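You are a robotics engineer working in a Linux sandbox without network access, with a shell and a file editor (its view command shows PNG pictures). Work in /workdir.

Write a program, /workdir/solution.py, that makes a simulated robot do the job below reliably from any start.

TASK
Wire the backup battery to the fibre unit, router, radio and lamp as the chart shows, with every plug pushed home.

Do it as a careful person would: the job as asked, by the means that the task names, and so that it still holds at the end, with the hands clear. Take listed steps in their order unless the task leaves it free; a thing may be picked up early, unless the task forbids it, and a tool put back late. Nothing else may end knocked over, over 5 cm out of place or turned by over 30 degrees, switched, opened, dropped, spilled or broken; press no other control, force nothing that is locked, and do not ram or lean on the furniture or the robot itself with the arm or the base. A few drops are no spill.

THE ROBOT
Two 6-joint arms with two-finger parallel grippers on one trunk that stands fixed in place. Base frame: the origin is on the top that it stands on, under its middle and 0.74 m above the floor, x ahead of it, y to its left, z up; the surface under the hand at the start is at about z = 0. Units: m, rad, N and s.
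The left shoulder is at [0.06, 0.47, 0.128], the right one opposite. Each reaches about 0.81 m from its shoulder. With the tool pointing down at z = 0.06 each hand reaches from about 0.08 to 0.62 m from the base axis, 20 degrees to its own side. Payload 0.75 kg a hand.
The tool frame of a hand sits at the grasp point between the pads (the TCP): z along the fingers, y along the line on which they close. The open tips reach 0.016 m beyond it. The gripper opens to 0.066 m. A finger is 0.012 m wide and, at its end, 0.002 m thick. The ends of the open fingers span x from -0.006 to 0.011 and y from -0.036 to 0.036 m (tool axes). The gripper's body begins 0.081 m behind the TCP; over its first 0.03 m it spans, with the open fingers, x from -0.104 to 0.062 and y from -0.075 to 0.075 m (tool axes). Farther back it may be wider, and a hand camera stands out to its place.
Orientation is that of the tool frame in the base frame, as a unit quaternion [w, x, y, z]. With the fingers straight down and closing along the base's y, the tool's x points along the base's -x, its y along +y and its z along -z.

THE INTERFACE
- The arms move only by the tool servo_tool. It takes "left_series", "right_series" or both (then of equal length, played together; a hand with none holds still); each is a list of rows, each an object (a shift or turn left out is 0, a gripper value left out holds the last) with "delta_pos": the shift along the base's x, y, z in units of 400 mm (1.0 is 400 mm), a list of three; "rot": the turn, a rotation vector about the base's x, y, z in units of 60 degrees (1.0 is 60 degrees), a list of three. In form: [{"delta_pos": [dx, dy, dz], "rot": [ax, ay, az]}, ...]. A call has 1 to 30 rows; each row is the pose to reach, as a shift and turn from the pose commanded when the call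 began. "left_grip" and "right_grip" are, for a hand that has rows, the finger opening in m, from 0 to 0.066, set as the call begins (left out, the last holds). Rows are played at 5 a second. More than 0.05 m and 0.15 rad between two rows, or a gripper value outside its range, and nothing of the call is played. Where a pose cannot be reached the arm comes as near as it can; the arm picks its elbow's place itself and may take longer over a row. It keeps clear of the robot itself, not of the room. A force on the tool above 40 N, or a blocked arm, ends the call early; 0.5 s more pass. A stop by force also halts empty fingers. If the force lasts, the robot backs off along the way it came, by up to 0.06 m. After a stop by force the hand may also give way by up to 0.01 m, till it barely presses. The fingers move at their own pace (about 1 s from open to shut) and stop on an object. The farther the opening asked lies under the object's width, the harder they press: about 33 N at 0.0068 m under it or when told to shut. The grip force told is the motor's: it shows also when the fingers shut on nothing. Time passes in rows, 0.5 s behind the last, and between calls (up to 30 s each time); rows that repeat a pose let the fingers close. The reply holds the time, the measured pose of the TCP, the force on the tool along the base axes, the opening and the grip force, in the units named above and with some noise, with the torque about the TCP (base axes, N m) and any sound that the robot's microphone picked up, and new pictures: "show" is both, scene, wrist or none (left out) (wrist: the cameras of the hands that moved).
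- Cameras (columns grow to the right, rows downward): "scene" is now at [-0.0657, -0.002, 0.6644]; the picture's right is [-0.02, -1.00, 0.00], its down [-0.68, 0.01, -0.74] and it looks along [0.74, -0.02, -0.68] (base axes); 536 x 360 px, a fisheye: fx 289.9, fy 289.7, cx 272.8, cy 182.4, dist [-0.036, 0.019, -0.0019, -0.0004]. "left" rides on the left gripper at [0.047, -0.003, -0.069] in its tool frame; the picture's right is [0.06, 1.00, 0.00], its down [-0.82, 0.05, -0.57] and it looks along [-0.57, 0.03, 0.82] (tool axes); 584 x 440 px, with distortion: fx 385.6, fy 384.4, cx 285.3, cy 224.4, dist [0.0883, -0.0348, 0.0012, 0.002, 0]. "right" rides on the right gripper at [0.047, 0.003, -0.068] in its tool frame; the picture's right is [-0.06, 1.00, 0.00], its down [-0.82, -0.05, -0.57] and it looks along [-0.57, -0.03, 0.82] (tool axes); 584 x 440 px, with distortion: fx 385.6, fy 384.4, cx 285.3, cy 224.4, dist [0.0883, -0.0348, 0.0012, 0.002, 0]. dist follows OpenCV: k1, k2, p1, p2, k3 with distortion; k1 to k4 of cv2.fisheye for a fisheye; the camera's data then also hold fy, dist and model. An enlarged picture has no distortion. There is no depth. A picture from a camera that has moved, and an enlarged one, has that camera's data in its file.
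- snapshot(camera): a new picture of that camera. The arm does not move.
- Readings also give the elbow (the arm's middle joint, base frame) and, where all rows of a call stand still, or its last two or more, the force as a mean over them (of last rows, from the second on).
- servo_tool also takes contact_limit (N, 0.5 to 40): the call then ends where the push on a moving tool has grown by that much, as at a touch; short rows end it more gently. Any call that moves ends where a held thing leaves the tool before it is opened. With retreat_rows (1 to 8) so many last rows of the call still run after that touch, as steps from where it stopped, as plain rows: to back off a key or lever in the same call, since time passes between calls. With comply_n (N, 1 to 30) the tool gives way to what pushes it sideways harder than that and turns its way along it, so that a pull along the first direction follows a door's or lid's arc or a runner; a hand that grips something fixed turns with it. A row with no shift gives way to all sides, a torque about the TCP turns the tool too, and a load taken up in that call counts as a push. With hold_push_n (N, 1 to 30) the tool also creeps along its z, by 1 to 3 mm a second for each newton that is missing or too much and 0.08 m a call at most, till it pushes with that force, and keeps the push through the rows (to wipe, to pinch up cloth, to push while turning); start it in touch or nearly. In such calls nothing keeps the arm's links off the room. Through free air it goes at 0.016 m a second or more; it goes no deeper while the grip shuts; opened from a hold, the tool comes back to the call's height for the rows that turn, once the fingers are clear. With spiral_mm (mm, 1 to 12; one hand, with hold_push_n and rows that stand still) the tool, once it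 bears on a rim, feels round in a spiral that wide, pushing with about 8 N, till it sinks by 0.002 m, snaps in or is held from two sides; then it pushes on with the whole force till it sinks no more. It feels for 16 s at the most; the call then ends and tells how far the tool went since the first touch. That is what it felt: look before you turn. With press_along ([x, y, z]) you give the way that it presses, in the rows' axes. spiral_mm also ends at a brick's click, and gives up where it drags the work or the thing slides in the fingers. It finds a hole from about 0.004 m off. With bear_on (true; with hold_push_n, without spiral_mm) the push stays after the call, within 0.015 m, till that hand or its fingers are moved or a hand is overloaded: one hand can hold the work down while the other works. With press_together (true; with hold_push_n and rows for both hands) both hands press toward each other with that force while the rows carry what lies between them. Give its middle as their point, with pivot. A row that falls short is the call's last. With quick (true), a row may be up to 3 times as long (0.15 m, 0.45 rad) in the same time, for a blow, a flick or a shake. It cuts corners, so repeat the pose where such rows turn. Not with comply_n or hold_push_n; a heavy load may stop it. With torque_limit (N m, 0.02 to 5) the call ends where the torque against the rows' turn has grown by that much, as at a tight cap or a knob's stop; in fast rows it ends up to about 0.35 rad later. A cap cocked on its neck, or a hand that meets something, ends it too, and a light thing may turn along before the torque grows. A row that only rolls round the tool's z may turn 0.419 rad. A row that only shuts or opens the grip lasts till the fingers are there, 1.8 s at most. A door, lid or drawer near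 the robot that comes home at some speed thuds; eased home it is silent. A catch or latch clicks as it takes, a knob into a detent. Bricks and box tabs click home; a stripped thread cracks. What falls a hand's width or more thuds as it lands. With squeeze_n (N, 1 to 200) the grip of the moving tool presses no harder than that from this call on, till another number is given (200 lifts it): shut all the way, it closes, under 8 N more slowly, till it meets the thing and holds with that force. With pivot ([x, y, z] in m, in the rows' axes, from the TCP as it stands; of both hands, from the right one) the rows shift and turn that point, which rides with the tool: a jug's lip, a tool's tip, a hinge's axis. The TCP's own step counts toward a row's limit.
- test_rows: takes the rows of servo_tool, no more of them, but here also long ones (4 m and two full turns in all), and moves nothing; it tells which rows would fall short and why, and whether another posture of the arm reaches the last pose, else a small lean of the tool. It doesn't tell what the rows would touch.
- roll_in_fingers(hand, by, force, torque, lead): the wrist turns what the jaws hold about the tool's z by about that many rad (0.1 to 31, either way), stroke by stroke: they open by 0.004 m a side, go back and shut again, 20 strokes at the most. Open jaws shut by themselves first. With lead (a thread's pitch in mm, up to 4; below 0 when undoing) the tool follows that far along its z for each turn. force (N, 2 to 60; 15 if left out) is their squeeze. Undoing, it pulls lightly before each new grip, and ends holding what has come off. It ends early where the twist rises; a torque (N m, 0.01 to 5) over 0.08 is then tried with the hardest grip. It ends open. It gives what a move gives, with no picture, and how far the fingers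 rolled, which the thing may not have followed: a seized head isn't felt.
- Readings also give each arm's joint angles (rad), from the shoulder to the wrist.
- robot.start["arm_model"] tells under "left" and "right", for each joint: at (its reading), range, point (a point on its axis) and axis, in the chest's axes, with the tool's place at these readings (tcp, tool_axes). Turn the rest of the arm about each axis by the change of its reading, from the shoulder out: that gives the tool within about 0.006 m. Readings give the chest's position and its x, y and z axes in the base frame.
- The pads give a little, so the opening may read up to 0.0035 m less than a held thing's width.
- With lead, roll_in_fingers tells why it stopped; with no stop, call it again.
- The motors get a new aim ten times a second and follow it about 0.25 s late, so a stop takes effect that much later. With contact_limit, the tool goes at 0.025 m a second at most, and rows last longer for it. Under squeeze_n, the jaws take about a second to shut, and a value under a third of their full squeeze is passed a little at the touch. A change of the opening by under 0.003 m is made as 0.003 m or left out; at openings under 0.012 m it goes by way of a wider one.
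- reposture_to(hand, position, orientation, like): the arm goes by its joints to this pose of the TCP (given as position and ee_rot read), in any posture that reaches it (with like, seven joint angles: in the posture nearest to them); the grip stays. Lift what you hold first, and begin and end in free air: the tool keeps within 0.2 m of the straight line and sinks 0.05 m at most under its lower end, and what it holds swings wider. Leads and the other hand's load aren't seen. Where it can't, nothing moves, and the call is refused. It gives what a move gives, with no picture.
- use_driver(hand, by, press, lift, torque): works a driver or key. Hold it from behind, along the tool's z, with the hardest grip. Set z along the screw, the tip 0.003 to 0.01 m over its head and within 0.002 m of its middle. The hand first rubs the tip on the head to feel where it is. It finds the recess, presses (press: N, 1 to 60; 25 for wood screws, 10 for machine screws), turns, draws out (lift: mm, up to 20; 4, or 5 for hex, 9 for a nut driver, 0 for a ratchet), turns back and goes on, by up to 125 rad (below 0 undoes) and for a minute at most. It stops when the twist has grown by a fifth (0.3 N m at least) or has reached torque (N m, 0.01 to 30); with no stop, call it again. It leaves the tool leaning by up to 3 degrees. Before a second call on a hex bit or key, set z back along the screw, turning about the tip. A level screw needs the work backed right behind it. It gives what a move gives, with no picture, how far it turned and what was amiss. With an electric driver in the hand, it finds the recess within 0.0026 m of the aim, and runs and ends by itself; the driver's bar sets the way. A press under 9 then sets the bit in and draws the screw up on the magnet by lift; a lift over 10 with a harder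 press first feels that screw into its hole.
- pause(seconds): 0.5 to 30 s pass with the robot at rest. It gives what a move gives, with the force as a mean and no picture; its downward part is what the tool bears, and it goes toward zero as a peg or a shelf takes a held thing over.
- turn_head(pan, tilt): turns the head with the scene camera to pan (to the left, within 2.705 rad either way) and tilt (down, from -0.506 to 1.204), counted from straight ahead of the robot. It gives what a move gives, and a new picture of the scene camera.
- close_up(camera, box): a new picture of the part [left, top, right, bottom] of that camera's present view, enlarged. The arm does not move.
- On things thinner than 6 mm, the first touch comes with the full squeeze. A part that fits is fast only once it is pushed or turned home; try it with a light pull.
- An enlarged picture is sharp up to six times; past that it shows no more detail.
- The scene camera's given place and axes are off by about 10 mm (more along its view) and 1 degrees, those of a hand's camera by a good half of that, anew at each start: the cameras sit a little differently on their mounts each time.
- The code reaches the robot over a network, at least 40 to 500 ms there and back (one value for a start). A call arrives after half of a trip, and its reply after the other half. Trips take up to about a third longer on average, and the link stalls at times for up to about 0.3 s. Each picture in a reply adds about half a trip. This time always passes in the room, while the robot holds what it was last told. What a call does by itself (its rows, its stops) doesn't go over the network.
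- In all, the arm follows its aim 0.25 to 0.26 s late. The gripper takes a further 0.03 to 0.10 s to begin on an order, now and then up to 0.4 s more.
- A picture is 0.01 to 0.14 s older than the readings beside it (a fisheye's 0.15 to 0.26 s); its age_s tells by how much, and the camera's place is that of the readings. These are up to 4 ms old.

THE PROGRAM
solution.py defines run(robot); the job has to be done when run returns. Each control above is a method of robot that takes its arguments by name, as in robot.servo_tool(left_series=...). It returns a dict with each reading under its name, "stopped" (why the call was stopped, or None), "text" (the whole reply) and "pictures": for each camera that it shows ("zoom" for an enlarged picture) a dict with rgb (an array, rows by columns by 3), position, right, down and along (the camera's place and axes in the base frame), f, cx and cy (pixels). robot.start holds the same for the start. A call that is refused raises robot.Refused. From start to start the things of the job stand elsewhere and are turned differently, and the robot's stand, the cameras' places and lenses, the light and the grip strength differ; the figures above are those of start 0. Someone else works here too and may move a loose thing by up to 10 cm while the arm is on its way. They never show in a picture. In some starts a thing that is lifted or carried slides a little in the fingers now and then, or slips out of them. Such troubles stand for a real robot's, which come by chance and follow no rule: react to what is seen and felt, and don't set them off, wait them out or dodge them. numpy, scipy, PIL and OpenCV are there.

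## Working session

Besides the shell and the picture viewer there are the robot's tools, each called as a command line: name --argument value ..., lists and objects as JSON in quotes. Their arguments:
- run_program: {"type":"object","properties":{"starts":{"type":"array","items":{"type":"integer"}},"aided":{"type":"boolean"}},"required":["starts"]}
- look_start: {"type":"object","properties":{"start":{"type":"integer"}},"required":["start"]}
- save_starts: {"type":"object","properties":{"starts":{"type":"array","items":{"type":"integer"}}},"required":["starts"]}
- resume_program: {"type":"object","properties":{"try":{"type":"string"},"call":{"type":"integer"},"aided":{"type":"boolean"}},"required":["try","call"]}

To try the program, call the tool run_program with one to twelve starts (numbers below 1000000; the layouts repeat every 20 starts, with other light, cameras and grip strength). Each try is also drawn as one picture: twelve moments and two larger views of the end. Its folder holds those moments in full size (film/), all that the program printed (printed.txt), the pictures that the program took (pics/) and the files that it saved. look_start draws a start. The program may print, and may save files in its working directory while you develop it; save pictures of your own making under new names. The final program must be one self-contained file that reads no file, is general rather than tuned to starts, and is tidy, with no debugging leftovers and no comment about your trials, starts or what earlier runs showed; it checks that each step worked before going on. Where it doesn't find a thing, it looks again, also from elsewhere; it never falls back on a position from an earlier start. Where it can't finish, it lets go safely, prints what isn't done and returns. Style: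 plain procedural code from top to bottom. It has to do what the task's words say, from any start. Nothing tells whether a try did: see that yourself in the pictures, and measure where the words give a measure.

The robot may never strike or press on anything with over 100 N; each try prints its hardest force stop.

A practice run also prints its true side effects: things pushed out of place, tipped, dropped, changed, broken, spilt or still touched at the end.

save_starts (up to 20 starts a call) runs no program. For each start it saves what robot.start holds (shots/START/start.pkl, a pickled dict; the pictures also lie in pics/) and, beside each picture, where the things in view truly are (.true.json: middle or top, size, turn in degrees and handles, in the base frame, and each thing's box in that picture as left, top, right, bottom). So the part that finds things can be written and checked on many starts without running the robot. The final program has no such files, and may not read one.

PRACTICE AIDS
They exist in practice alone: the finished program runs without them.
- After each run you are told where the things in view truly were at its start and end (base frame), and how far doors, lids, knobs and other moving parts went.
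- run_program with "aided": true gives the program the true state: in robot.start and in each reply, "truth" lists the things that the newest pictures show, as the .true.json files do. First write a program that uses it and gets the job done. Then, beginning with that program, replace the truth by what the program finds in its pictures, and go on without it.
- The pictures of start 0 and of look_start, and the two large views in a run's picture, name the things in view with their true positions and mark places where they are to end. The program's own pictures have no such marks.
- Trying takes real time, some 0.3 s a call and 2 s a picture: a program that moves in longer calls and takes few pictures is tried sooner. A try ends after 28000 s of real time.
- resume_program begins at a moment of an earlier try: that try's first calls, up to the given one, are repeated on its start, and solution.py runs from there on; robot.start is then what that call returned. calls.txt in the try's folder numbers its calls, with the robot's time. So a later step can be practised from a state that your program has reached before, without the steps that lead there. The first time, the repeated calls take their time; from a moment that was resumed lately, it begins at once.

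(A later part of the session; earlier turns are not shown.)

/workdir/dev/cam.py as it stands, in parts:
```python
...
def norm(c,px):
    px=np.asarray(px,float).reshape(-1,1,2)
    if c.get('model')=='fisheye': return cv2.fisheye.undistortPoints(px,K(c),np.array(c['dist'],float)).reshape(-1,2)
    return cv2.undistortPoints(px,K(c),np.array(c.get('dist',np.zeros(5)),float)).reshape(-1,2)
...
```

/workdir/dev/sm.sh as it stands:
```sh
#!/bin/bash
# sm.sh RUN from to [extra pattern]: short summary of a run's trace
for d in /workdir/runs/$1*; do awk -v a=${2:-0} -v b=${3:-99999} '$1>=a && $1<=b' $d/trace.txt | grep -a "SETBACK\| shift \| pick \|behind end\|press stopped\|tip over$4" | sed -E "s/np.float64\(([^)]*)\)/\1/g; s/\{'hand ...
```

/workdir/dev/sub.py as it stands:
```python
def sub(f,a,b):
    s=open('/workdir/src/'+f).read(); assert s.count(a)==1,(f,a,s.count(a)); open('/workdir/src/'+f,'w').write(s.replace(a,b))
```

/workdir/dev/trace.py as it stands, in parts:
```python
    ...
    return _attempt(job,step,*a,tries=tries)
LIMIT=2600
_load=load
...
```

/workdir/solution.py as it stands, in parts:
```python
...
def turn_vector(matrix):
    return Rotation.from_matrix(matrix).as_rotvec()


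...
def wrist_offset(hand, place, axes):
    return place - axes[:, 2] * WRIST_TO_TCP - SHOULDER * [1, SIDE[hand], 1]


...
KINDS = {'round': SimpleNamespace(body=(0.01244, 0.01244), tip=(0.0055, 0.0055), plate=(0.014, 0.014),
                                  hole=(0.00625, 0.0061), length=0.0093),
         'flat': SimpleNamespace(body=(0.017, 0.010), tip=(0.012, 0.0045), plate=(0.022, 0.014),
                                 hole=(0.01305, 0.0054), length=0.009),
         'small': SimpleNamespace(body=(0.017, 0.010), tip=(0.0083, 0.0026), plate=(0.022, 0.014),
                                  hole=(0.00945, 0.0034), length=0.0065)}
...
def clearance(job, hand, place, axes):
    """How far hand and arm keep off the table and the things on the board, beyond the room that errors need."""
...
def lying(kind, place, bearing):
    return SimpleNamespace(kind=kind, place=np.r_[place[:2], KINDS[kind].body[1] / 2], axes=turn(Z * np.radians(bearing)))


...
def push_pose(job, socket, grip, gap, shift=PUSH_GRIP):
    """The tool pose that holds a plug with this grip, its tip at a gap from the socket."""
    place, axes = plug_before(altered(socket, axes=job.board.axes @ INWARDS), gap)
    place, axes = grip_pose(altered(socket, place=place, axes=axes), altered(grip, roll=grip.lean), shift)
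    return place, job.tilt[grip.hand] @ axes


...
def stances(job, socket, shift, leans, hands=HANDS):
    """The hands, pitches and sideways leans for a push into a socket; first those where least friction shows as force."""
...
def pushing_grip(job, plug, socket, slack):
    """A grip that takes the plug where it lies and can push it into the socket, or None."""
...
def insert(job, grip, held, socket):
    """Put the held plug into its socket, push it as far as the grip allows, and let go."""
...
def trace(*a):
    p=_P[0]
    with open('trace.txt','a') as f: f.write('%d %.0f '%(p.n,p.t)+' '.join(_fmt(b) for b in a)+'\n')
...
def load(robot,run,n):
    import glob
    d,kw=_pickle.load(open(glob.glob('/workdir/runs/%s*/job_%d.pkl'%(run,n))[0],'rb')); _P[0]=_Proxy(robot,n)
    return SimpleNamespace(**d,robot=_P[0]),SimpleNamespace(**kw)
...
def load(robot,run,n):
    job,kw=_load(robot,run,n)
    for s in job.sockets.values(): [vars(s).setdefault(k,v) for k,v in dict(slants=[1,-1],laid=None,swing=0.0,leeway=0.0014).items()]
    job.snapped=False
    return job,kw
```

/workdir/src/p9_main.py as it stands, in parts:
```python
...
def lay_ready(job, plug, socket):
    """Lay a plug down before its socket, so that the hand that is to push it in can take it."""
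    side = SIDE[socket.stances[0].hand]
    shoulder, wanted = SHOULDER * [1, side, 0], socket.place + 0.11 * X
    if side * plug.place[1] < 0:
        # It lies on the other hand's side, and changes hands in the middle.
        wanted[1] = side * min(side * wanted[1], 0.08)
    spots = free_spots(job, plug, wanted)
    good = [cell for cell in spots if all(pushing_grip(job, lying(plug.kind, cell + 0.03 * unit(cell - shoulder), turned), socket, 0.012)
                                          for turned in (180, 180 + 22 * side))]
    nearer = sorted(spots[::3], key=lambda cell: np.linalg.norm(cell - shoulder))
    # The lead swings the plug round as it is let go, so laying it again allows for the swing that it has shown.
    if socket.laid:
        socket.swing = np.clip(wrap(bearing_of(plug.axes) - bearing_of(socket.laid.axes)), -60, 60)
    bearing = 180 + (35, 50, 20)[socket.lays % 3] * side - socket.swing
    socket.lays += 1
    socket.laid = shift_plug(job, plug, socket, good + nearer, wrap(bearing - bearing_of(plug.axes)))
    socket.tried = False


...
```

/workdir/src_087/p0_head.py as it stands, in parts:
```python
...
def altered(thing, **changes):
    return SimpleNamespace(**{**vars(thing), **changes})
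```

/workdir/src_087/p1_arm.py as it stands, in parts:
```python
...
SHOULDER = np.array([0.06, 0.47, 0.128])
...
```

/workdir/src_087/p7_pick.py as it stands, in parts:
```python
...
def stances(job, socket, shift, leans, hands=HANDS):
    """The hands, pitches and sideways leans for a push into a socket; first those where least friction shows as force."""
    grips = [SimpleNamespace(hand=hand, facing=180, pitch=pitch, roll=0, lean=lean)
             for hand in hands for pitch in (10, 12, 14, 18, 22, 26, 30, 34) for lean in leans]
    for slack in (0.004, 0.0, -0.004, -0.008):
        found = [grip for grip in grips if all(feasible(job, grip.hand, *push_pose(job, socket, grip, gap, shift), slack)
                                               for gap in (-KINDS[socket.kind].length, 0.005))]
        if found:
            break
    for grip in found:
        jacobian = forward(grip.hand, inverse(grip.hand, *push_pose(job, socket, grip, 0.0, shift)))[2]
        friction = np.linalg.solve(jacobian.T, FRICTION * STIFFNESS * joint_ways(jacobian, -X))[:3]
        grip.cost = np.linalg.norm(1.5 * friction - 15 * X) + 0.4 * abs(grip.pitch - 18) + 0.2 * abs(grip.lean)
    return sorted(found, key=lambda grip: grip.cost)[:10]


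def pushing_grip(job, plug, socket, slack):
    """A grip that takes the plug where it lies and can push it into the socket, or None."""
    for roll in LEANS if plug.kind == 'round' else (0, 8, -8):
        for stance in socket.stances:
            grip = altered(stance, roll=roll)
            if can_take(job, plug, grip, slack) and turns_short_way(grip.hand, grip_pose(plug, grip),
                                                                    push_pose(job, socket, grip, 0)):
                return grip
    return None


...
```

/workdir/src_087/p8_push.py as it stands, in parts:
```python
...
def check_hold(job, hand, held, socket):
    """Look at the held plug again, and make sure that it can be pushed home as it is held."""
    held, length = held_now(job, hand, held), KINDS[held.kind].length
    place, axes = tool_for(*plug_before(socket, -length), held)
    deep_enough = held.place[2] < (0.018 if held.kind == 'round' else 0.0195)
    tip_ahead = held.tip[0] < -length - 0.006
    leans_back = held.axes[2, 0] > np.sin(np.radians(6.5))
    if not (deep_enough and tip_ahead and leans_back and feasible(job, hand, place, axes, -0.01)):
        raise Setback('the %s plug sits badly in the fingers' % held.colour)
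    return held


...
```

```bash
cd /workdir && cat > dev/t96.py <<'E'
import sys; sys.path.insert(0,'/workdir')
import solution as S, numpy as np
from types import SimpleNamespace as N
job,_=S.load(N(start={},Refused=Exception),'088_start202',1011)
for name in ('USB A','USB B'):
    s=job.sockets[name]
    for hand in ('left','right'):
        print(name,hand)
        for p in (0,2,4,6,8,10,12,14,16,18):
            g=N(hand=hand,facing=180,pitch=p,roll=0,lean=0)
            out=[]
            for gap in (-S.KINDS[s.kind].length,0.005,0.025):
                pl,ax=S.push_pose(job,s,g,gap)
                out.append('%6.1f %5.1f'%(1000*(S.REACH-np.linalg.norm(S.wrist_offset(hand,pl,ax))),1000*S.clearance(job,hand,pl,ax)))
            print('  ',p,' | '.join(out))
E
python3 dev/t96.py
```

```text
USB A left
   0    1.5 -12.6 |   -5.2 -21.9 |  -15.3 -27.5
   2   -1.7 -18.1 |   -8.6 -25.8 |  -18.8 -24.0
   4   -4.9 -22.3 |  -11.9 -28.6 |  -22.4 -20.1
   6   -8.2 -26.2 |  -15.3 -26.6 |  -25.9 -20.9
   8  -11.5 -28.5 |  -18.7 -22.9 |  -29.5 -24.6
   10  -14.7 -26.2 |  -22.1 -18.9 |  -33.1 -27.7
   12  -18.0 -22.4 |  -25.6 -22.1 |  -36.7 -27.8
   14  -21.3 -18.6 |  -29.0 -25.7 |  -40.3 -24.7
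   16  -24.7 -22.4 |  -32.4 -28.5 |  -43.9 -21.2
   18  -28.0 -26.0 |  -35.8 -27.3 |  -47.5 -21.0
USB A right
   0   69.2  -7.3 |   61.8  -6.5 |   50.7   2.8
   2   65.5  -4.1 |   57.9  -1.5 |   46.6   4.3
   4   61.8  -1.0 |   54.1   3.5 |   42.6   4.9
   6   58.1   1.1 |   50.2   4.2 |   38.5   6.2
   8   54.3   2.8 |   46.3   4.3 |   34.5   5.8
   10   50.6   4.0 |   42.5   5.2 |   30.5   5.9
   12   46.9   4.3 |   38.7   5.9 |   26.5   6.9
   14   43.3   5.2 |   34.9   5.5 |   22.5   8.6
   16   39.6   5.5 |   31.1   5.9 |   18.6   8.3
   18   36.0   5.3 |   27.4   7.2 |   14.7   8.9
USB B left
   0   51.8  -4.7 |   44.6   2.6 |   33.8  11.3
   2   48.3  -4.7 |   40.9   5.8 |   30.0  16.3
   4   44.8  -4.7 |   37.3   9.0 |   26.2  16.0
   6   41.3  -3.6 |   33.7  10.4 |   22.3  13.4
   8   37.8  -2.2 |   30.0  11.8 |   18.5   8.1
   10   34.3  -0.8 |   26.4  13.2 |   14.7   2.9
   12   30.8   0.6 |   22.7  10.9 |   10.9  -3.7
   14   27.3   2.1 |   19.1   5.5 |    7.0 -10.6
   16   23.7   3.6 |   15.5  -0.2 |    3.2 -18.3
   18   20.2   3.7 |   11.8  -6.7 |   -0.5 -19.7
USB B right
   0   19.7 -23.0 |   13.0 -25.4 |    2.9 -23.3
   2   16.3 -24.3 |    9.5 -24.2 |   -0.7 -22.5
   4   13.0 -25.4 |    6.0 -21.5 |   -4.4 -18.8
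   6    9.7 -24.0 |    2.6 -23.7 |   -8.0 -19.9
   8    6.4 -21.5 |   -0.9 -21.5 |  -11.6 -17.6
   10    3.1 -23.7 |   -4.3 -17.8 |  -15.2 -19.2
   12   -0.2 -21.1 |   -7.7 -19.9 |  -18.8 -20.7
   14   -3.5 -18.1 |  -11.1 -16.6 |  -22.4 -19.0
   16   -6.7 -19.8 |  -14.5 -18.9 |  -25.9 -17.2
   18  -10.0 -16.5 |  -17.8 -20.7 |  -29.5 -15.4
```

```bash
cd /workdir && grep -h "USB [AB] \(white\|orange\) \[\[" runs/08[78]*/trace.txt | cut -c1-140 | awk '{$1="";$2="";print}' | sort | uniq -c | sort -rn | head -30; cat > dev/t96.py <<'E'
import sys,glob; sys.path.insert(0,'/workdir')
import solution as S, numpy as np
from types import SimpleNamespace as N
for run in sys.argv[1:]:
    n=min(int(f.split('_')[-1][:-4]) for f in glob.glob('/workdir/runs/%s/job_*.pkl'%run))
    job,_=S.load(N(start={},Refused=Exception),run,n)
    print(run,job.board.place.round(4),np.degrees(S.turn_vector(job.tilt['left'])).round(1),job.sockets['USB B'].place.round(4))
    s=job.sockets['USB B'];hand='left'
    for p in (4,6,8,10,12,13,14,16):
            g=N(hand=hand,facing=180,pitch=p,roll=0,lean=0)
            out=[]
            for gap in (-S.KINDS[s.kind].length,0.005,0.025):
                pl,ax=S.push_pose(job,s,g,gap)
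                out.append('%6.1f %5.1f'%(1000*(S.REACH-np.linalg.norm(S.wrist_offset(hand,pl,ax))),1000*S.clearance(job,hand,pl,ax)))
            print('  ',p,' | '.join(out))
E
python3 dev/t96.py 088_start202 087_start182
```

```text
      8   USB B orange [[left 18 0] [left 14 0] [left 22 0] [left 26 0] [left 30 0] [left 34 0]]
      5   USB B orange [[left 18 0] [left 14 0] [left 12 0] [left 22 0] [left 26 0] [left 30 0] [left 34 0]]
      4   USB A white [[left 18 0] [left 14 0] [left 12 0] [left 22 0] [left 26 0] [left 30 0]]
      3   USB B orange [[left 18 0] [left 14 0] [left 12 0] [left 10 0] [left 22 0] [left 26 0] [left 30 0] [left 34 0]]
      3   USB B orange [[left 10 0]]
      3   USB A white [[left 18 0] [left 14 0] [left 22 0] [left 26 0]]
      2   USB B orange [[left 18 0] [left 22 0] [left 26 0] [left 30 0] [left 34 0]]
      2   USB A white [[right 10 0] [right 12 0] [right 14 0] [right 18 0] [right 22 0] [right 26 0] [right 30 0]]
      2   USB A white [[left 18 0] [left 14 0] [left 12 0] [left 22 0] [left 26 0] [left 30 0] [left 34 0]]
      2   USB A white [[left 18 0] [left 14 0] [left 12 0] [left 10 0] [left 22 0] [left 26 0] [left 30 0]]
      1   USB B orange [[left 18 0] [left 22 0] [left 26 0]]
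      1   USB A white [[right 14 0] [right 12 0] [right 10 0] [right 18 0] [right 22 0] [right 26 0] [right 30 0] [right 34 0]]
      1   USB A white [[left 18 0] [left 14 0] [left 22 0] [left 26 0] [left 30 0]]
      1   USB A white [[left 18 0] [left 14 0] [left 12 0] [left 22 0] [left 26 0]]
      1   USB A white [[left 18 0] [left 14 0] [left 12 0] [left 10 0] [left 22 0] [right 10 0] [right 12 0] [right 14 0] [right 18 0] [right 22
      1   USB A white [[left 18 0] [left 14 0] [left 12 0] [left 10 0] [left 22 0] [right 10 0] [right 12 0] [right 14 0] [right 18 0] [left 26
      1   USB A white [[left 14 0] [right 14 0] [left 18 0] [right 18 0] [left 22 0] [right 22 0] [left 26 0] [right 26 0] [right 30 0]]
      1   USB A white [[left 14 0] [left 18 0] [right 14 0] [right 18 0] [left 22 0] [right 22 0] [left 26 0] [right 26 0] [right 30 0]]
      1   USB A white [[left 12 0]]
      1   USB A white [[left 12 0] [right 12 0] [left 14 0] [right 14 0] [left 18 0] [right 18 0] [left 22 0] [right 22 0] [right 26 0]]
088_start202 [ 0.3182 -0.0753  0.    ] [-2.6  2.5  2.8] [ 3.214e-01 -1.000e-04  4.150e-02]
   4   36.3  -0.8 |   28.8   4.5 |   17.5   2.0
   6   32.8   1.8 |   25.1   8.1 |   13.7  -1.9
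   8   29.2   3.8 |   21.4   4.0 |    9.8  -8.4
   10   25.7   5.3 |   17.7   0.4 |    6.0 -16.6
   12   22.1   2.8 |   14.0  -4.2 |    2.1 -26.7
   13   20.3   0.8 |   12.2  -7.7 |    0.2 -25.8
   14   18.5  -0.9 |   10.3 -11.2 |   -1.7 -27.6
   16   15.0  -5.7 |    6.7 -19.9 |   -5.6 -24.3
087_start182 [ 0.3178 -0.0751  0.    ] [-3.2  3.6  2.5] [3.21e-01 3.00e-04 4.08e-02]
   4   36.8  -1.5 |   29.2   4.1 |   17.8   2.3
   6   33.2   1.2 |   25.4   8.2 |   13.9  -1.4
   8   29.6   3.3 |   21.7   4.2 |   10.0  -7.9
   10   26.0   5.4 |   18.0   0.7 |    6.1 -15.8
   12   22.4   3.0 |   14.2  -3.8 |    2.2 -25.6
   13   20.6   1.1 |   12.3  -7.3 |    0.2 -26.0
   14   18.7  -0.6 |   10.5 -10.7 |   -1.7 -27.1
   16   15.1  -5.3 |    6.7 -19.1 |   -5.6 -24.1
```

```bash
cd /workdir && cat > dev/t97.py <<'E'
import sys,glob; sys.path.insert(0,'/workdir')
import solution as S, numpy as np
from types import SimpleNamespace as N
for d in sorted(glob.glob('/workdir/runs/08[78]*')):
    run=d.split('/')[-1]
    n=min(int(f.split('_')[-1][:-4]) for f in glob.glob('/workdir/runs/%s/job_*.pkl'%run))
    job,_=S.load(N(start={},Refused=Exception),run,n)
    for name,s in job.sockets.items():
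        if s.stances[0].pitch<18: print(run,job.board.place[:2].round(3),name,[(g.hand[0],g.pitch,g.lean,round(g.cost)) for g in s.stances[:7]])
E
python3 dev/t97.py; python3 - <<'E'
import re,glob
for f in sorted(glob.glob('/workdir/runs/0[5-8]*/trace.txt')):
    L=open(f).read().split('\n')
    for i,l in enumerate(L):
        m=re.search(r"^(\d+) \d+ pick white flat \{'hand': 'right', 'facing': 180, 'pitch': (\d+).*'cost'",l)
        if m:
            j=i+1; n=0; ap=0; ev=[]
            while j<len(L) and '== connect' not in L[j]:
                if ' drive ' in L[j]:
                    n+=1; ap+=' drive 2 ' in L[j]
                if 'snap' in L[j]: ev.append('snap')
                if 'SETBACK' in L[j]: ev.append('SB')
                j+=1
            print(f.split('/')[-2],m[1],'pitch',m[2],'approaches',ap,'drives',n,ev)
E
```

```text
087_start180 [ 0.318 -0.024] USB A [('l', 12, 0, 43)]
087_start182 [ 0.318 -0.075] USB B [('l', 10, 0, 46)]
087_start182 [ 0.318 -0.075] USB A [('r', 10, 0, 38), ('r', 12, 0, 38), ('r', 14, 0, 38), ('r', 18, 0, 39), ('r', 22, 0, 44), ('r', 26, 0, 49), ('r', 30, 0, 57)]
087_start184 [ 0.268 -0.014] USB A [('l', 14, 0, 36), ('l', 18, 0, 37), ('r', 14, 0, 39), ('r', 18, 0, 39), ('l', 22, 0, 41), ('r', 22, 0, 44), ('l', 26, 0, 45)]
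087_start185 [ 0.318 -0.077] USB B [('l', 10, 0, 48)]
087_start185 [ 0.318 -0.077] USB A [('r', 14, 0, 36), ('r', 12, 0, 36), ('r', 10, 0, 36), ('r', 18, 0, 36), ('r', 22, 0, 40), ('r', 26, 0, 45), ('r', 30, 0, 52)]
088_start202 [ 0.318 -0.075] USB B [('l', 10, 0, 46)]
088_start202 [ 0.318 -0.075] USB A [('r', 10, 0, 38), ('r', 12, 0, 38), ('r', 14, 0, 39), ('r', 18, 0, 39), ('r', 22, 0, 44), ('r', 26, 0, 50), ('r', 30, 0, 58)]
088_start53 [ 0.267 -0.016] USB A [('l', 14, 0, 37), ('r', 14, 0, 38), ('l', 18, 0, 38), ('r', 18, 0, 38), ('l', 22, 0, 42), ('r', 22, 0, 43), ('l', 26, 0, 48)]
088_start56 [ 0.27  -0.024] USB A [('l', 12, 0, 39), ('r', 12, 0, 39), ('l', 14, 0, 39), ('r', 14, 0, 39), ('l', 18, 0, 40), ('r', 18, 0, 40), ('l', 22, 0, 44)]
053_start102 418 pitch 10 approaches 1 drives 6 []
053_start105 442 pitch 12 approaches 1 drives 5 []
058_start122 415 pitch 12 approaches 1 drives 6 []
058_start125 409 pitch 12 approaches 1 drives 6 []
064_start142 414 pitch 10 approaches 1 drives 5 []
064_start145 429 pitch 12 approaches 1 drives 6 []
067_start162 411 pitch 10 approaches 1 drives 6 []
067_start165 410 pitch 12 approaches 1 drives 5 ['snap']
076_start16 412 pitch 12 approaches 1 drives 6 []
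085_start36 404 pitch 12 approaches 1 drives 6 ['snap']
087_start182 443 pitch 10 approaches 1 drives 6 []
087_start185 404 pitch 14 approaches 1 drives 6 ['snap']
088_start202 491 pitch 10 approaches 0 drives 0 ['SB']
088_start202 540 pitch 10 approaches 0 drives 0 ['SB']
088_start202 587 pitch 10 approaches 1 drives 6 ['snap']
```

```bash
cd /workdir && cat > dev/t98.py <<'E'
import sys,glob,pickle,collections; sys.path.insert(0,'/workdir')
C=collections.defaultdict(list)
for d in sorted(glob.glob('/workdir/runs/%s*'%sys.argv[1])):
    fs=glob.glob(d+'/job_*.pkl')
    if not fs: continue
    f=max(fs,key=lambda f:int(f.split('_')[-1][:-4]))
    j,_=pickle.load(open(f,'rb'))
    print(d.split('/')[-1],round(j['reading']['time_s']),{n:s.lays for n,s in j['sockets'].items() if s.lays>1})
E
python3 dev/t98.py '08[578]'; cat > dev/t99.py <<'E'
import sys,glob; sys.path.insert(0,'/workdir')
import solution as S, numpy as np
from types import SimpleNamespace as N
job,_=S.load(N(start={},Refused=Exception),'088_start202',1011)
s=job.sockets['USB B']
for p in (10,12):
  s.stances[0].pitch=p
  print('pitch',p)
  for b in (180,-150,-120,-90):
    print('bearing',b)
    for x in np.arange(0.36,0.53,0.02):
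        print('%.2f '%x+''.join('#' if S.pushing_grip(job,S.lying('flat',np.array([x,y,0]),b),s,0.008) else '.' for y in np.arange(-0.04,0.3,0.01)))
E
python3 dev/t99.py | pr -2 -t -w 100
```

```text
085_start30 1766 {'USB A': 3}
085_start31 970 {}
085_start32 1311 {'9 V': 2}
085_start33 1212 {}
085_start34 978 {}
085_start35 1160 {}
085_start36 1127 {}
085_start37 1078 {}
085_start38 1179 {}
085_start39 1606 {}
087_start180 1200 {}
087_start181 1062 {}
087_start182 1868 {'lamp': 4, 'USB B': 3}
087_start183 1274 {}
087_start184 1160 {}
087_start185 1552 {}
087_start186 1645 {}
087_start187 983 {}
087_start188 1474 {'12 V': 12}
087_start189 1100 {}
088_start202 2946 {'lamp': 3, 'USB B': 17, 'USB A': 3}
088_start208 1124 {}
088_start50 1278 {}
088_start51 997 {}
088_start52 1084 {}
088_start53 1148 {}
088_start54 1062 {}
088_start55 1092 {}
088_start56 1241 {}
088_start57 1062 {}
088_start58 997 {}
088_start59 1132 {}
pitch 10					  pitch 12
bearing 180					  bearing 180
0.36 ........######....................		  0.36 ........######....................
0.38 .......###################........		  0.38 .......###################........
0.40 .......###################........		  0.40 .......###################........
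0.42 .......###########################		  0.42 .......###########################
0.44 ........##########################		  0.44 .........#########################
0.46 ...........#######################		  0.46 ............######################
0.48 .............#####################		  0.48 ..............####################
0.50 ................##################		  0.50 .................#################
0.52 ...................###############		  0.52 .....................#############
bearing -150					  bearing -150
0.36 ..................................		  0.36 .....................#............
0.38 ........#####################.....		  0.38 ........#####################.....
0.40 ......########################....		  0.40 .....##########################...
0.42 ......############################		  0.42 .....#############################
0.44 .....#############################		  0.44 ....##############################
0.46 ......############################		  0.46 ......############################
0.48 ........##########################		  0.48 .........#########################
0.50 ...........#######################		  0.50 ...........#######################
0.52 ..............####################		  0.52 ..............####################
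bearing -120					  bearing -120
0.36 ..................................		  0.36 ..................................
0.38 .......................#..........		  0.38 .......................#..........
0.40 ........##########################		  0.40 ........##########################
0.42 ......############################		  0.42 .....#############################
0.44 .....#############################		  0.44 .....#############################
0.46 .....#############################		  0.46 ....##############################
0.48 .....#############################		  0.48 .....#############################
0.50 ........##########################		  0.50 .......###########################
0.52 ..........########################		  0.52 ..........########################
bearing -90					  bearing -90
0.36 ..................................		  0.36 ..................................
0.38 ..................................		  0.38 ..................................
0.40 ......############################		  0.40 ......############################
0.42 ......############################		  0.42 .....#############################
0.44 ......############################		  0.44 .....#############################
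0.46 .....#############################		  0.46 .....#############################
0.48 ......############################		  0.48 .....#############################
0.50 ......############################		  0.50 .....#############################
0.52 ........##########################		  0.52 .......###########################
```

```bash
cd /workdir && cp -r src src_088 && python3 - <<'E'
exec(open('/workdir/dev/sub.py').read())
sub('p7_pick.py', """        grip.cost = np.linalg.norm(1.5 * friction - 15 * X) + 0.4 * abs(grip.pitch - 18) + 0.2 * abs(grip.lean)
""", """        awkward = 0.4 * abs(grip.pitch - 18) + 0.5 * max(0, 14 - grip.pitch) + 0.2 * abs(grip.lean)
        grip.cost = np.linalg.norm(1.5 * friction - 15 * X) + awkward
""")
sub('p7_pick.py', """            grip = altered(stance, roll=roll)
""", """            # The weight of its lead tilts a plug in the fingers, which takes some degrees off the pitch.
            grip = altered(stance, roll=roll, pitch=max(stance.pitch, 12))
""")
sub('p8_push.py', "np.radians(6.5)", "np.radians(6)")
sub('p9_main.py', """    shoulder, wanted = SHOULDER * [1, side, 0], socket.place + 0.11 * X
""", """    shoulder = SHOULDER * [1, side, 0]
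    # A place that has not served twice is given up for one farther out.
    wanted = socket.place + 0.11 * X + socket.lays // 2 % 3 * np.array([0.025, 0.12 * (shoulder[1] - socket.place[1]), 0])
""")
E
sed -i 's/^LIMIT=2600/LIMIT=3600/' dev/trace.py && bash dev/b.sh trace.py && python3 -c "import solution"
```

```text
(no output)
```

run_program --starts '[220,222,242,225,236,228,221,223,224,226,227,229]'

```text
start 220: the program ran to its end; ended at 1191 s after 775 calls; force stops 2, the hardest at 40 N; side effects: none; picture: runs/089_start220/film.png
truly, at the start (base frame, m): yellow lead middle [0.447, -0.094, 0.003]; yellow round plug middle [0.478, 0.148, 0.006], turned 7.0 degrees; yellow round plug middle [0.386, -0.333, 0.006], turned 170.0 degrees; blue lead middle [0.4, -0.004, 0.004]; blue round plug middle [0.407, 0.242, 0.006], turned 3.0 degrees; blue round plug middle [0.424, -0.248, 0.006], turned -162.0 degrees; white lead middle [0.516, -0.017, 0.003]; white flat plug middle [0.485, -0.26, 0.005], turned 173.0 degrees; white small flat plug middle [0.548, 0.226, 0.005], turned -7.0 degrees; orange lead middle [0.457, 0.096, 0.003]; orange flat plug middle [0.377, -0.128, 0.005], turned 148.0 degrees; orange round plug middle [0.499, 0.335, 0.006], turned -14.0 degrees
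truly, at the end (base frame, m): yellow lead middle [0.431, -0.209, 0.017]; yellow round plug middle [0.329, -0.095, 0.042], turned 90.0 degrees; yellow round plug middle [0.329, -0.37, 0.042], turned 89.0 degrees; blue lead middle [0.447, -0.109, 0.023]; blue round plug middle [0.329, -0.045, 0.042], turned -90.0 degrees; blue round plug middle [0.329, -0.225, 0.042], turned -91.0 degrees; white lead middle [0.449, 0.072, 0.021]; white flat plug middle [0.33, 0.005, 0.043], turned 90.0 degrees; white small flat plug middle [0.331, 0.181, 0.042], turned 92.0 degrees; orange lead middle [0.43, 0.164, 0.018]; orange flat plug middle [0.33, 0.055, 0.042], turned 89.0 degrees; orange round plug middle [0.329, 0.325, 0.042], turned 90.0 degrees
All eight plugs are home.

start 222: the program ran to its end; ended at 1398 s after 903 calls; force stops 2, the hardest at 40 N; side effects: none; picture: runs/089_start222/film.png
truly, at the start (base frame, m): yellow lead middle [0.389, -0.006, 0.003]; yellow round plug middle [0.445, 0.232, 0.006], turned -14.0 degrees; yellow round plug middle [0.351, -0.249, 0.006], turned 171.0 degrees; blue lead middle [0.4, 0.02, 0.004]; blue round plug middle [0.356, 0.257, 0.006], turned 7.0 degrees; blue round plug middle [0.385, -0.208, 0.006], turned 152.0 degrees; white lead middle [0.56, -0.055, 0.003]; white flat plug middle [0.547, -0.301, 0.005], turned 177.0 degrees; white small flat plug middle [0.573, 0.189, 0.005], turned -3.0 degrees; orange lead middle [0.471, -0.139, 0.003]; orange flat plug middle [0.496, -0.379, 0.005], turned 180.0 degrees; orange round plug middle [0.478, 0.097, 0.006], turned -14.0 degrees
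truly, at the end (base frame, m): yellow lead middle [0.439, -0.295, 0.019]; yellow round plug middle [0.33, -0.145, 0.041], turned 92.0 degrees; yellow round plug middle [0.329, -0.42, 0.042], turned 89.0 degrees; blue lead middle [0.448, -0.199, 0.022]; blue round plug middle [0.33, -0.095, 0.041], turned 91.0 degrees; blue round plug middle [0.33, -0.275, 0.042], turned -92.0 degrees; white lead middle [0.45, 0.026, 0.017]; white flat plug middle [0.33, -0.046, 0.042], turned 89.0 degrees; white small flat plug middle [0.331, 0.131, 0.042], turned 92.0 degrees; orange lead middle [0.407, 0.114, 0.018]; orange flat plug middle [0.33, 0.004, 0.042], turned 88.0 degrees; orange round plug middle [0.329, 0.275, 0.042], turned 90.0 degrees
Setback: the orange plug cannot be taken this way
All eight plugs are home.

start 242: the program ran to its end; ended at 1295 s after 841 calls; force stops 0; side effects: none; picture: runs/089_start242/film.png
truly, at the start (base frame, m): yellow lead middle [0.389, -0.006, 0.003]; yellow round plug middle [0.445, 0.232, 0.006], turned -14.0 degrees; yellow round plug middle [0.351, -0.249, 0.006], turned 171.0 degrees; blue lead middle [0.4, 0.02, 0.004]; blue round plug middle [0.356, 0.257, 0.006], turned 7.0 degrees; blue round plug middle [0.385, -0.208, 0.006], turned 152.0 degrees; white lead middle [0.56, -0.055, 0.003]; white flat plug middle [0.547, -0.301, 0.005], turned 177.0 degrees; white small flat plug middle [0.573, 0.189, 0.005], turned -3.0 degrees; orange lead middle [0.471, -0.139, 0.003]; orange flat plug middle [0.496, -0.379, 0.005], turned 180.0 degrees; orange round plug middle [0.478, 0.097, 0.006], turned -14.0 degrees
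truly, at the end (base frame, m): yellow lead middle [0.439, -0.271, 0.019]; yellow round plug middle [0.329, -0.145, 0.042], turned 90.0 degrees; yellow round plug middle [0.329, -0.42, 0.042], turned 90.0 degrees; blue lead middle [0.447, -0.159, 0.023]; blue round plug middle [0.329, -0.095, 0.042], turned -90.0 degrees; blue round plug middle [0.329, -0.275, 0.042], turned -90.0 degrees; white lead middle [0.452, 0.034, 0.016]; white flat plug middle [0.33, -0.046, 0.042], turned 89.0 degrees; orange lead middle [0.436, 0.119, 0.023]; orange flat plug middle [0.33, 0.005, 0.042], turned 90.0 degrees; orange round plug middle [0.329, 0.275, 0.042], turned 90.0 degrees
Setback: the orange plug sits badly in the fingers
All eight plugs are home.

start 225: the program ran to its end; ended at 1224 s after 748 calls; force stops 1, the hardest at 40 N; side effects: none; picture: runs/089_start225/film.png
truly, at the start (base frame, m): yellow lead middle [0.406, -0.082, 0.003]; yellow round plug middle [0.427, 0.163, 0.006], turned -6.0 degrees; yellow round plug middle [0.379, -0.325, 0.006], turned 175.0 degrees; blue lead middle [0.394, -0.098, 0.003]; blue round plug middle [0.341, 0.13, 0.006], turned -3.0 degrees; blue round plug middle [0.441, -0.325, 0.006], turned 173.0 degrees; white lead middle [0.485, 0.011, 0.003]; white flat plug middle [0.498, -0.234, 0.005], turned -177.0 degrees; white small flat plug middle [0.471, 0.254, 0.005], turned 3.0 degrees; orange lead middle [0.36, 0.006, 0.003]; orange flat plug middle [0.332, -0.239, 0.005], turned 176.0 degrees; orange round plug middle [0.361, 0.252, 0.006], turned 10.0 degrees
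truly, at the end (base frame, m): yellow lead middle [0.414, -0.236, 0.024]; yellow round plug middle [0.33, -0.144, 0.042], turned 93.0 degrees; yellow round plug middle [0.33, -0.419, 0.042], turned 94.0 degrees; blue lead middle [0.416, -0.15, 0.026]; blue round plug middle [0.329, -0.095, 0.042], turned 90.0 degrees; blue round plug middle [0.329, -0.275, 0.042], turned 90.0 degrees; white lead middle [0.453, 0.036, 0.018]; white flat plug middle [0.33, -0.046, 0.042], turned 88.0 degrees; white small flat plug middle [0.331, 0.131, 0.042], turned 92.0 degrees; orange lead middle [0.437, 0.126, 0.021]; orange flat plug middle [0.33, 0.005, 0.042], turned -91.0 degrees; orange round plug middle [0.33, 0.276, 0.043], turned -89.0 degrees
All eight plugs are home.

start 236: the program ran to its end; ended at 1094 s after 716 calls; force stops 1, the hardest at 40 N; side effects: none; picture: runs/089_start236/film.png
truly, at the start (base frame, m): yellow lead middle [0.364, -0.1, 0.003]; yellow round plug middle [0.377, 0.146, 0.006], turned -3.0 degrees; yellow round plug middle [0.35, -0.345, 0.006], turned 177.0 degrees; blue lead middle [0.481, 0.065, 0.003]; blue round plug middle [0.467, 0.31, 0.006], turned 3.0 degrees; blue round plug middle [0.496, -0.18, 0.006], turned -177.0 degrees; white lead middle [0.553, 0.092, 0.003]; white flat plug middle [0.553, -0.154, 0.005], turned -180.0 degrees; white small flat plug middle [0.553, 0.336, 0.005], turned 0.0 degrees; orange lead middle [0.312, -0.073, 0.003]; orange flat plug middle [0.307, -0.319, 0.005], turned 179.0 degrees; orange round plug middle [0.318, 0.172, 0.006], turned -1.0 degrees
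truly, at the end (base frame, m): yellow lead middle [0.391, -0.235, 0.019]; yellow round plug middle [0.279, -0.095, 0.042], turned 90.0 degrees; yellow round plug middle [0.279, -0.37, 0.042], turned 90.0 degrees; blue lead middle [0.403, -0.126, 0.02]; blue round plug middle [0.28, -0.226, 0.043], turned 90.0 degrees; white lead middle [0.399, 0.072, 0.017]; white small flat plug middle [0.281, 0.18, 0.042], turned 91.0 degrees; orange lead middle [0.379, 0.165, 0.019]; orange flat plug middle [0.28, 0.055, 0.042], turned 89.0 degrees; orange round plug middle [0.279, 0.325, 0.042], turned 90.0 degrees
All eight plugs are home.

start 228: the program ran to its end; ended at 2228 s after 1241 calls; force stops 6, the hardest at 40 N; side effects: none; picture: runs/089_start228/film.png
truly, at the start (base frame, m): yellow lead middle [0.359, -0.054, 0.003]; yellow round plug middle [0.369, 0.192, 0.006], turned -2.0 degrees; yellow round plug middle [0.35, -0.3, 0.006], turned 178.0 degrees; blue lead middle [0.409, -0.092, 0.003]; blue round plug middle [0.426, 0.153, 0.006], turned -4.0 degrees; blue round plug middle [0.392, -0.337, 0.006], turned 176.0 degrees; white lead middle [0.488, -0.021, 0.003]; white flat plug middle [0.534, -0.261, 0.005], turned -168.0 degrees; white small flat plug middle [0.435, 0.216, 0.005], turned 8.0 degrees; orange lead middle [0.497, 0.161, 0.003]; orange flat plug middle [0.422, -0.06, 0.005], turned 155.0 degrees; orange round plug middle [0.489, 0.401, 0.006], turned 9.0 degrees
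truly, at the end (base frame, m): yellow lead middle [0.43, -0.16, 0.018]; yellow round plug middle [0.33, -0.045, 0.042], turned 90.0 degrees; blue lead middle [0.444, -0.117, 0.021]; blue round plug middle [0.329, 0.005, 0.042], turned 90.0 degrees; blue round plug middle [0.329, -0.175, 0.042], turned 89.0 degrees; white lead middle [0.407, 0.222, 0.025]; white flat plug middle [0.33, 0.055, 0.043], turned 90.0 degrees; white small flat plug middle [0.328, 0.404, 0.026], turned -8.0 degrees; orange lead middle [0.435, 0.222, 0.016]; orange flat plug middle [0.33, 0.105, 0.042], turned 90.0 degrees; orange round plug middle [0.329, 0.375, 0.042], turned 90.0 degrees
Setback: the left arm stopped: stopped in row 13 (left hand): the arm was blocked; the commanded pose is now the measured one
Setback: the left arm stopped: stopped in row 11 (left hand): the arm was blocked; the commanded pose is now the measured one
Setback: no loose white plug is in sight
Setback: no loose white plug is in sight
Setback: no loose white plug is in sight
Setback: no loose white plug is in sight
Not done: the leads to the radio

start 221: the program ran to its end; ended at 1419 s after 803 calls; force stops 0; side effects: none; picture: runs/089_start221/film.png
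truly, at the start (base frame, m): yellow lead middle [0.362, 0.115, 0.003]; yellow round plug middle [0.373, 0.361, 0.006], turned -2.0 degrees; yellow round plug middle [0.352, -0.13, 0.006], turned 178.0 degrees; blue lead middle [0.425, 0.135, 0.003]; blue round plug middle [0.458, 0.378, 0.006], turned -8.0 degrees; blue round plug middle [0.391, -0.109, 0.006], turned 172.0 degrees; white lead middle [0.482, 0.179, 0.003]; white flat plug middle [0.423, -0.055, 0.005], turned 164.0 degrees; white small flat plug middle [0.516, 0.419, 0.005], turned -9.0 degrees; orange lead middle [0.442, -0.065, 0.004]; orange flat plug middle [0.477, -0.303, 0.005], turned -179.0 degrees; orange round plug middle [0.367, 0.168, 0.006], turned 20.0 degrees
truly, at the end (base frame, m): yellow lead middle [0.428, -0.152, 0.018]; yellow round plug middle [0.33, -0.045, 0.042], turned 90.0 degrees; yellow round plug middle [0.329, -0.32, 0.042], turned 89.0 degrees; blue lead middle [0.443, -0.108, 0.03]; blue round plug middle [0.329, 0.005, 0.042], turned 89.0 degrees; blue round plug middle [0.329, -0.175, 0.042], turned 89.0 degrees; white lead middle [0.451, 0.127, 0.017]; white flat plug middle [0.33, 0.055, 0.042], turned 89.0 degrees; orange lead middle [0.441, 0.23, 0.021]; orange flat plug middle [0.33, 0.105, 0.042], turned 90.0 degrees; orange round plug middle [0.329, 0.375, 0.042], turned 90.0 degrees
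Setback: only one blue plug is in sight
Setback: no loose blue plug is in sight
All eight plugs are home.

start 223: the program ran to its end; ended at 1276 s after 844 calls; force stops 1, the hardest at 40 N; side effects: none; picture: runs/089_start223/film.png
truly, at the start (base frame, m): yellow lead middle [0.427, -0.039, 0.003]; yellow round plug middle [0.381, 0.201, 0.006], turned 11.0 degrees; blue lead middle [0.526, 0.119, 0.003]; blue round plug middle [0.542, 0.364, 0.006], turned -5.0 degrees; blue round plug middle [0.504, -0.125, 0.006], turned 172.0 degrees; white lead middle [0.49, -0.087, 0.002]; white flat plug middle [0.428, -0.321, 0.005], turned 163.0 degrees; white small flat plug middle [0.576, 0.135, 0.005], turned -22.0 degrees; orange lead middle [0.448, 0.103, 0.003]; orange flat plug middle [0.468, -0.141, 0.005], turned -175.0 degrees; orange round plug middle [0.427, 0.348, 0.006], turned 5.0 degrees
truly, at the end (base frame, m): yellow lead middle [0.429, -0.162, 0.017]; yellow round plug middle [0.33, -0.045, 0.042], turned 89.0 degrees; yellow round plug middle [0.329, -0.32, 0.042], turned 90.0 degrees; blue lead middle [0.453, -0.074, 0.018]; blue round plug middle [0.329, 0.005, 0.042], turned 90.0 degrees; blue round plug middle [0.329, -0.175, 0.042], turned 89.0 degrees; white lead middle [0.448, 0.12, 0.022]; white small flat plug middle [0.331, 0.231, 0.042], turned 93.0 degrees; orange lead middle [0.431, 0.215, 0.018]; orange flat plug middle [0.33, 0.105, 0.042], turned 89.0 degrees; orange round plug middle [0.329, 0.375, 0.042], turned 90.0 degrees
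All eight plugs are home.

start 224: the program ran to its end; ended at 1117 s after 739 calls; force stops 0; side effects: none; picture: runs/089_start224/film.png
truly, at the start (base frame, m): yellow lead middle [0.344, 0.04, 0.004]; yellow round plug middle [0.351, 0.283, 0.006], turned -8.0 degrees; yellow round plug middle [0.315, -0.199, 0.006], turned 165.0 degrees; blue lead middle [0.494, 0.003, 0.003]; blue round plug middle [0.578, 0.229, 0.006], turned -31.0 degrees; blue round plug middle [0.458, -0.239, 0.006], turned 174.0 degrees; white lead middle [0.538, 0.033, 0.003]; white flat plug middle [0.523, -0.201, 0.005], turned 165.0 degrees; white small flat plug middle [0.531, 0.269, 0.005], turned -13.0 degrees; orange lead middle [0.336, 0.113, 0.003]; orange flat plug middle [0.378, -0.128, 0.006], turned -160.0 degrees; orange round plug middle [0.324, 0.356, 0.006], turned -4.0 degrees
truly, at the end (base frame, m): yellow lead middle [0.387, -0.221, 0.017]; yellow round plug middle [0.279, -0.095, 0.042], turned 90.0 degrees; yellow round plug middle [0.279, -0.37, 0.042], turned 90.0 degrees; blue lead middle [0.403, -0.124, 0.018]; blue round plug middle [0.279, -0.045, 0.042], turned 90.0 degrees; blue round plug middle [0.28, -0.225, 0.041], turned 89.0 degrees; white lead middle [0.399, 0.071, 0.019]; white flat plug middle [0.28, 0.005, 0.042], turned 88.0 degrees; white small flat plug middle [0.281, 0.181, 0.042], turned 93.0 degrees; orange lead middle [0.377, 0.165, 0.017]; orange flat plug middle [0.28, 0.055, 0.042], turned 89.0 degrees; orange round plug middle [0.279, 0.325, 0.042], turned 90.0 degrees
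All eight plugs are home.

start 226: the program ran to its end; ended at 1321 s after 786 calls; force stops 3, the hardest at 40 N; side effects: none; picture: runs/089_start226/film.png
truly, at the start (base frame, m): yellow lead middle [0.392, -0.022, 0.003]; yellow round plug middle [0.417, 0.222, 0.007], turned -1.0 degrees; yellow round plug middle [0.364, -0.267, 0.006], turned 174.0 degrees; blue lead middle [0.468, -0.048, 0.003]; blue round plug middle [0.494, 0.196, 0.006], turned -6.0 degrees; blue round plug middle [0.442, -0.293, 0.006], turned 174.0 degrees; white lead middle [0.55, 0.086, 0.003]; white flat plug middle [0.565, -0.159, 0.005], turned -176.0 degrees; white small flat plug middle [0.536, 0.33, 0.005], turned 4.0 degrees; orange lead middle [0.414, 0.138, 0.003]; orange flat plug middle [0.444, -0.105, 0.005], turned -173.0 degrees; orange round plug middle [0.384, 0.382, 0.006], turned 7.0 degrees
truly, at the end (base frame, m): yellow lead middle [0.438, -0.171, 0.017]; yellow round plug middle [0.329, -0.045, 0.042], turned 89.0 degrees; yellow round plug middle [0.329, -0.32, 0.042], turned 89.0 degrees; blue lead middle [0.453, -0.076, 0.023]; blue round plug middle [0.329, 0.005, 0.042], turned 91.0 degrees; blue round plug middle [0.329, -0.175, 0.042], turned 92.0 degrees; white lead middle [0.45, 0.122, 0.019]; white flat plug middle [0.33, 0.054, 0.042], turned 88.0 degrees; white small flat plug middle [0.331, 0.231, 0.042], turned 92.0 degrees; orange lead middle [0.429, 0.214, 0.018]; orange flat plug middle [0.33, 0.105, 0.042], turned 89.0 degrees; orange round plug middle [0.329, 0.375, 0.042], turned 90.0 degrees
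Setback: the yellow plug is no longer where it was
Setback: the blue plug cannot be taken this way
All eight plugs are home.

start 227: the program ran to its end; ended at 1017 s after 702 calls; force stops 3, the hardest at 40 N; side effects: none; picture: runs/089_start227/film.png
truly, at the start (base frame, m): yellow lead middle [0.418, -0.036, 0.003]; yellow round plug middle [0.376, 0.207, 0.006], turned 13.0 degrees; yellow round plug middle [0.455, -0.279, 0.006], turned -171.0 degrees; blue lead middle [0.478, 0.003, 0.003]; blue round plug middle [0.387, 0.231, 0.006], turned 31.0 degrees; blue round plug middle [0.54, -0.235, 0.006], turned -166.0 degrees; white lead middle [0.562, 0.078, 0.003]; white flat plug middle [0.559, -0.167, 0.005], turned 179.0 degrees; white small flat plug middle [0.566, 0.323, 0.005], turned -1.0 degrees; orange lead middle [0.452, 0.184, 0.003]; orange flat plug middle [0.496, -0.058, 0.006], turned -169.0 degrees; orange round plug middle [0.405, 0.426, 0.006], turned 11.0 degrees
truly, at the end (base frame, m): yellow lead middle [0.439, -0.172, 0.018]; yellow round plug middle [0.329, -0.045, 0.042], turned 89.0 degrees; yellow round plug middle [0.329, -0.32, 0.042], turned 89.0 degrees; blue lead middle [0.453, -0.075, 0.019]; blue round plug middle [0.329, 0.005, 0.042], turned 90.0 degrees; blue round plug middle [0.329, -0.175, 0.042], turned 90.0 degrees; white lead middle [0.451, 0.128, 0.019]; white small flat plug middle [0.331, 0.231, 0.042], turned 91.0 degrees; orange lead middle [0.43, 0.215, 0.019]; orange round plug middle [0.329, 0.375, 0.042], turned 90.0 degrees
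All eight plugs are home.

start 229: the program ran to its end; ended at 1185 s after 807 calls; force stops 6, the hardest at 40 N; side effects: none; picture: runs/089_start229/film.png
truly, at the start (base frame, m): yellow lead middle [0.358, -0.08, 0.003]; yellow round plug middle [0.368, 0.166, 0.006], turned -2.0 degrees; yellow round plug middle [0.348, -0.325, 0.006], turned 178.0 degrees; blue lead middle [0.393, 0.135, 0.003]; blue round plug middle [0.433, 0.377, 0.006], turned -9.0 degrees; blue round plug middle [0.35, -0.107, 0.006], turned 168.0 degrees; white lead middle [0.463, 0.078, 0.003]; white flat plug middle [0.574, -0.139, 0.005], turned -151.0 degrees; white small flat plug middle [0.393, 0.306, 0.006], turned 13.0 degrees; orange lead middle [0.464, -0.026, 0.003]; orange flat plug middle [0.493, -0.27, 0.005], turned -174.0 degrees; orange round plug middle [0.43, 0.217, 0.006], turned 12.0 degrees
truly, at the end (base frame, m): yellow lead middle [0.423, -0.149, 0.017]; yellow round plug middle [0.33, -0.045, 0.042], turned 91.0 degrees; yellow round plug middle [0.329, -0.32, 0.042], turned 89.0 degrees; blue lead middle [0.419, -0.029, 0.018]; blue round plug middle [0.33, 0.006, 0.042], turned 92.0 degrees; blue round plug middle [0.329, -0.176, 0.042], turned 88.0 degrees; white lead middle [0.451, 0.128, 0.018]; white flat plug middle [0.33, 0.054, 0.042], turned 88.0 degrees; orange lead middle [0.441, 0.228, 0.021]; orange round plug middle [0.329, 0.375, 0.042], turned 90.0 degrees
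All eight plugs are home.
```

```bash
cd /workdir; bash dev/sm.sh 089_start228 0 9999 "\|== conn\|move lead" | cut -c1-200 | awk '$1>330' | head -90
```

```text
342 == connect router 525.3
353 shift [0.430 0.215 0.009] 96.91 to [0.412 0.527 0.005] -170 l f0 p0 r0
356 pick white small l f0 p0 r0 [0.434 0.214 0.007] 97.57 0.000 [0 0] [0 0] 
372 == connect USB A 582.9
380 move lead [0.500 0.113 0.006] -107.9 [0.445 0.110 0.006] l f180 p10 r0 {'hand': 'left', 'facing': 180, 'pitch': 0, 'roll'
391 pick white flat l f180 p18 r0 [0.504 0.14 0.008] -70.52 -0.005 [0 0] [0 0] 
432 press stopped 17 : the force on the tool passed its limit a
438 == connect USB A 673.1
441 == connect radio 675.2
446 shift [0.436 0.481 0.007] 105.6 to [0.397 0.228 0.005] -145 l f0 p0 r0
449 pick white small l f0 p0 r0 [0.439 0.481 0.007] 105.9 0.000 [0 0] [0 0] 
463 == connect radio 720.2
470 pick white small l f180 p26 r0 [0.406 0.241 0.010] -86.62 -0.005 [0 0] [0 0] 
516 == connect radio 800.4
530 press stopped 17 : the force on the tool passed its limit a
530  behind end [5.942 -0.282 -0.284] [-1.4 0.1 0.5]
534 == connect radio 829.4
542 shift [0.454 0.263 0.008] 90.84 to [0.412 0.527 0.006] -170 l f0 p0 r0
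545 pick orange round l f0 p0 r0 [0.457 0.264 0.007] 91.61 -0.009 [0 48] [0 38] 
553 SETBACK the left arm stopped: : the arm was blocked; the commanded pose is now the measured one
562 shift [0.459 0.341 0.009] 80.51 to [0.412 0.527 0.006] -170 l f0 p0 r0
565 pick orange round l f0 p0 r0 [0.461 0.343 0.007] 80.78 0.008 [0 0] [0 0] 
573 SETBACK the left arm stopped: : the arm was blocked; the commanded pose is now the measured one
582 shift [0.475 0.400 0.008] 77.54 to [0.412 0.527 0.006] -170 l f180 p0 r-10
586 pick orange round l f180 p0 r0 [0.476 0.403 0.007] 77.86 -0.009 [0 0] [0 0] 
601 == connect USB B 963
611 pick orange flat l f180 p18 r0 [0.409 0.148 0.008] -103.1 -0.005 [0 0] [0 0] 
655 press stopped 20 : the force on the tool passed its limit a
661 == connect USB B 1044
664 == connect lamp 1046
672 pick orange round l f180 p22 r0 [0.409 0.503 0.005] 145.5 -0.005 [0 0] [0 0] 
709 press stopped 14 : the force on the tool passed its limit a
715 == connect lamp 1116
733 press stopped 12 : the force on the tool passed its limit a
733  behind end [8.619 0.475 -0.883] [-0.6 0.2 -0.1]
737 == connect lamp 1159
740 == connect 9 V 1161
747 == connect fibre unit 1178
750 == connect 12 V 1182
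753 == connect router 1186
756 == connect USB A 1189
770 shift [0.337 0.168 0.009] 127.1 to [0.412 0.157 0.005] -145 l f0 p-20 r0
774 pick white flat l f0 p-20 r20 [0.339 0.165 0.005] 128.1 0.000 [0 0] [0 0] 
788 == connect USB A 1259
797 pick white flat l f180 p18 r0 [0.413 0.152 0.014] -170.2 -0.005 [0 2] [0 2] 
837 press stopped 17 : the force on the tool passed its limit a
843 == connect USB A 1331
846 == connect radio 1333
900 SETBACK no loose white plug is in sight
920 == connect USB B 1511
923 == connect lamp 1515
926 == connect 9 V 1519
932 == connect fibre unit 1533
935 == connect 12 V 1537
938 == connect router 1541
941 == connect USB A 1544
948 == connect radio 1560
1003 SETBACK no loose white plug is in sight
1023 == connect USB B 1743
1026 == connect lamp 1748
1029 == connect 9 V 1752
1036 == connect fibre unit 1769
1039 == connect 12 V 1773
1042 == connect router 1777
1045 == connect USB A 1780
1052 == connect radio 1796
1107 SETBACK no loose white plug is in sight
1127 == connect USB B 1979
1130 == connect lamp 1984
1133 == connect 9 V 1988
1140 == connect fibre unit 2005
1143 == connect 12 V 2008
1146 == connect router 2012
1149 == connect USB A 2015
1156 == connect radio 2031
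1211 SETBACK no loose white plug is in sight
1231 == connect USB B 2210
1234 == connect lamp 2215
```

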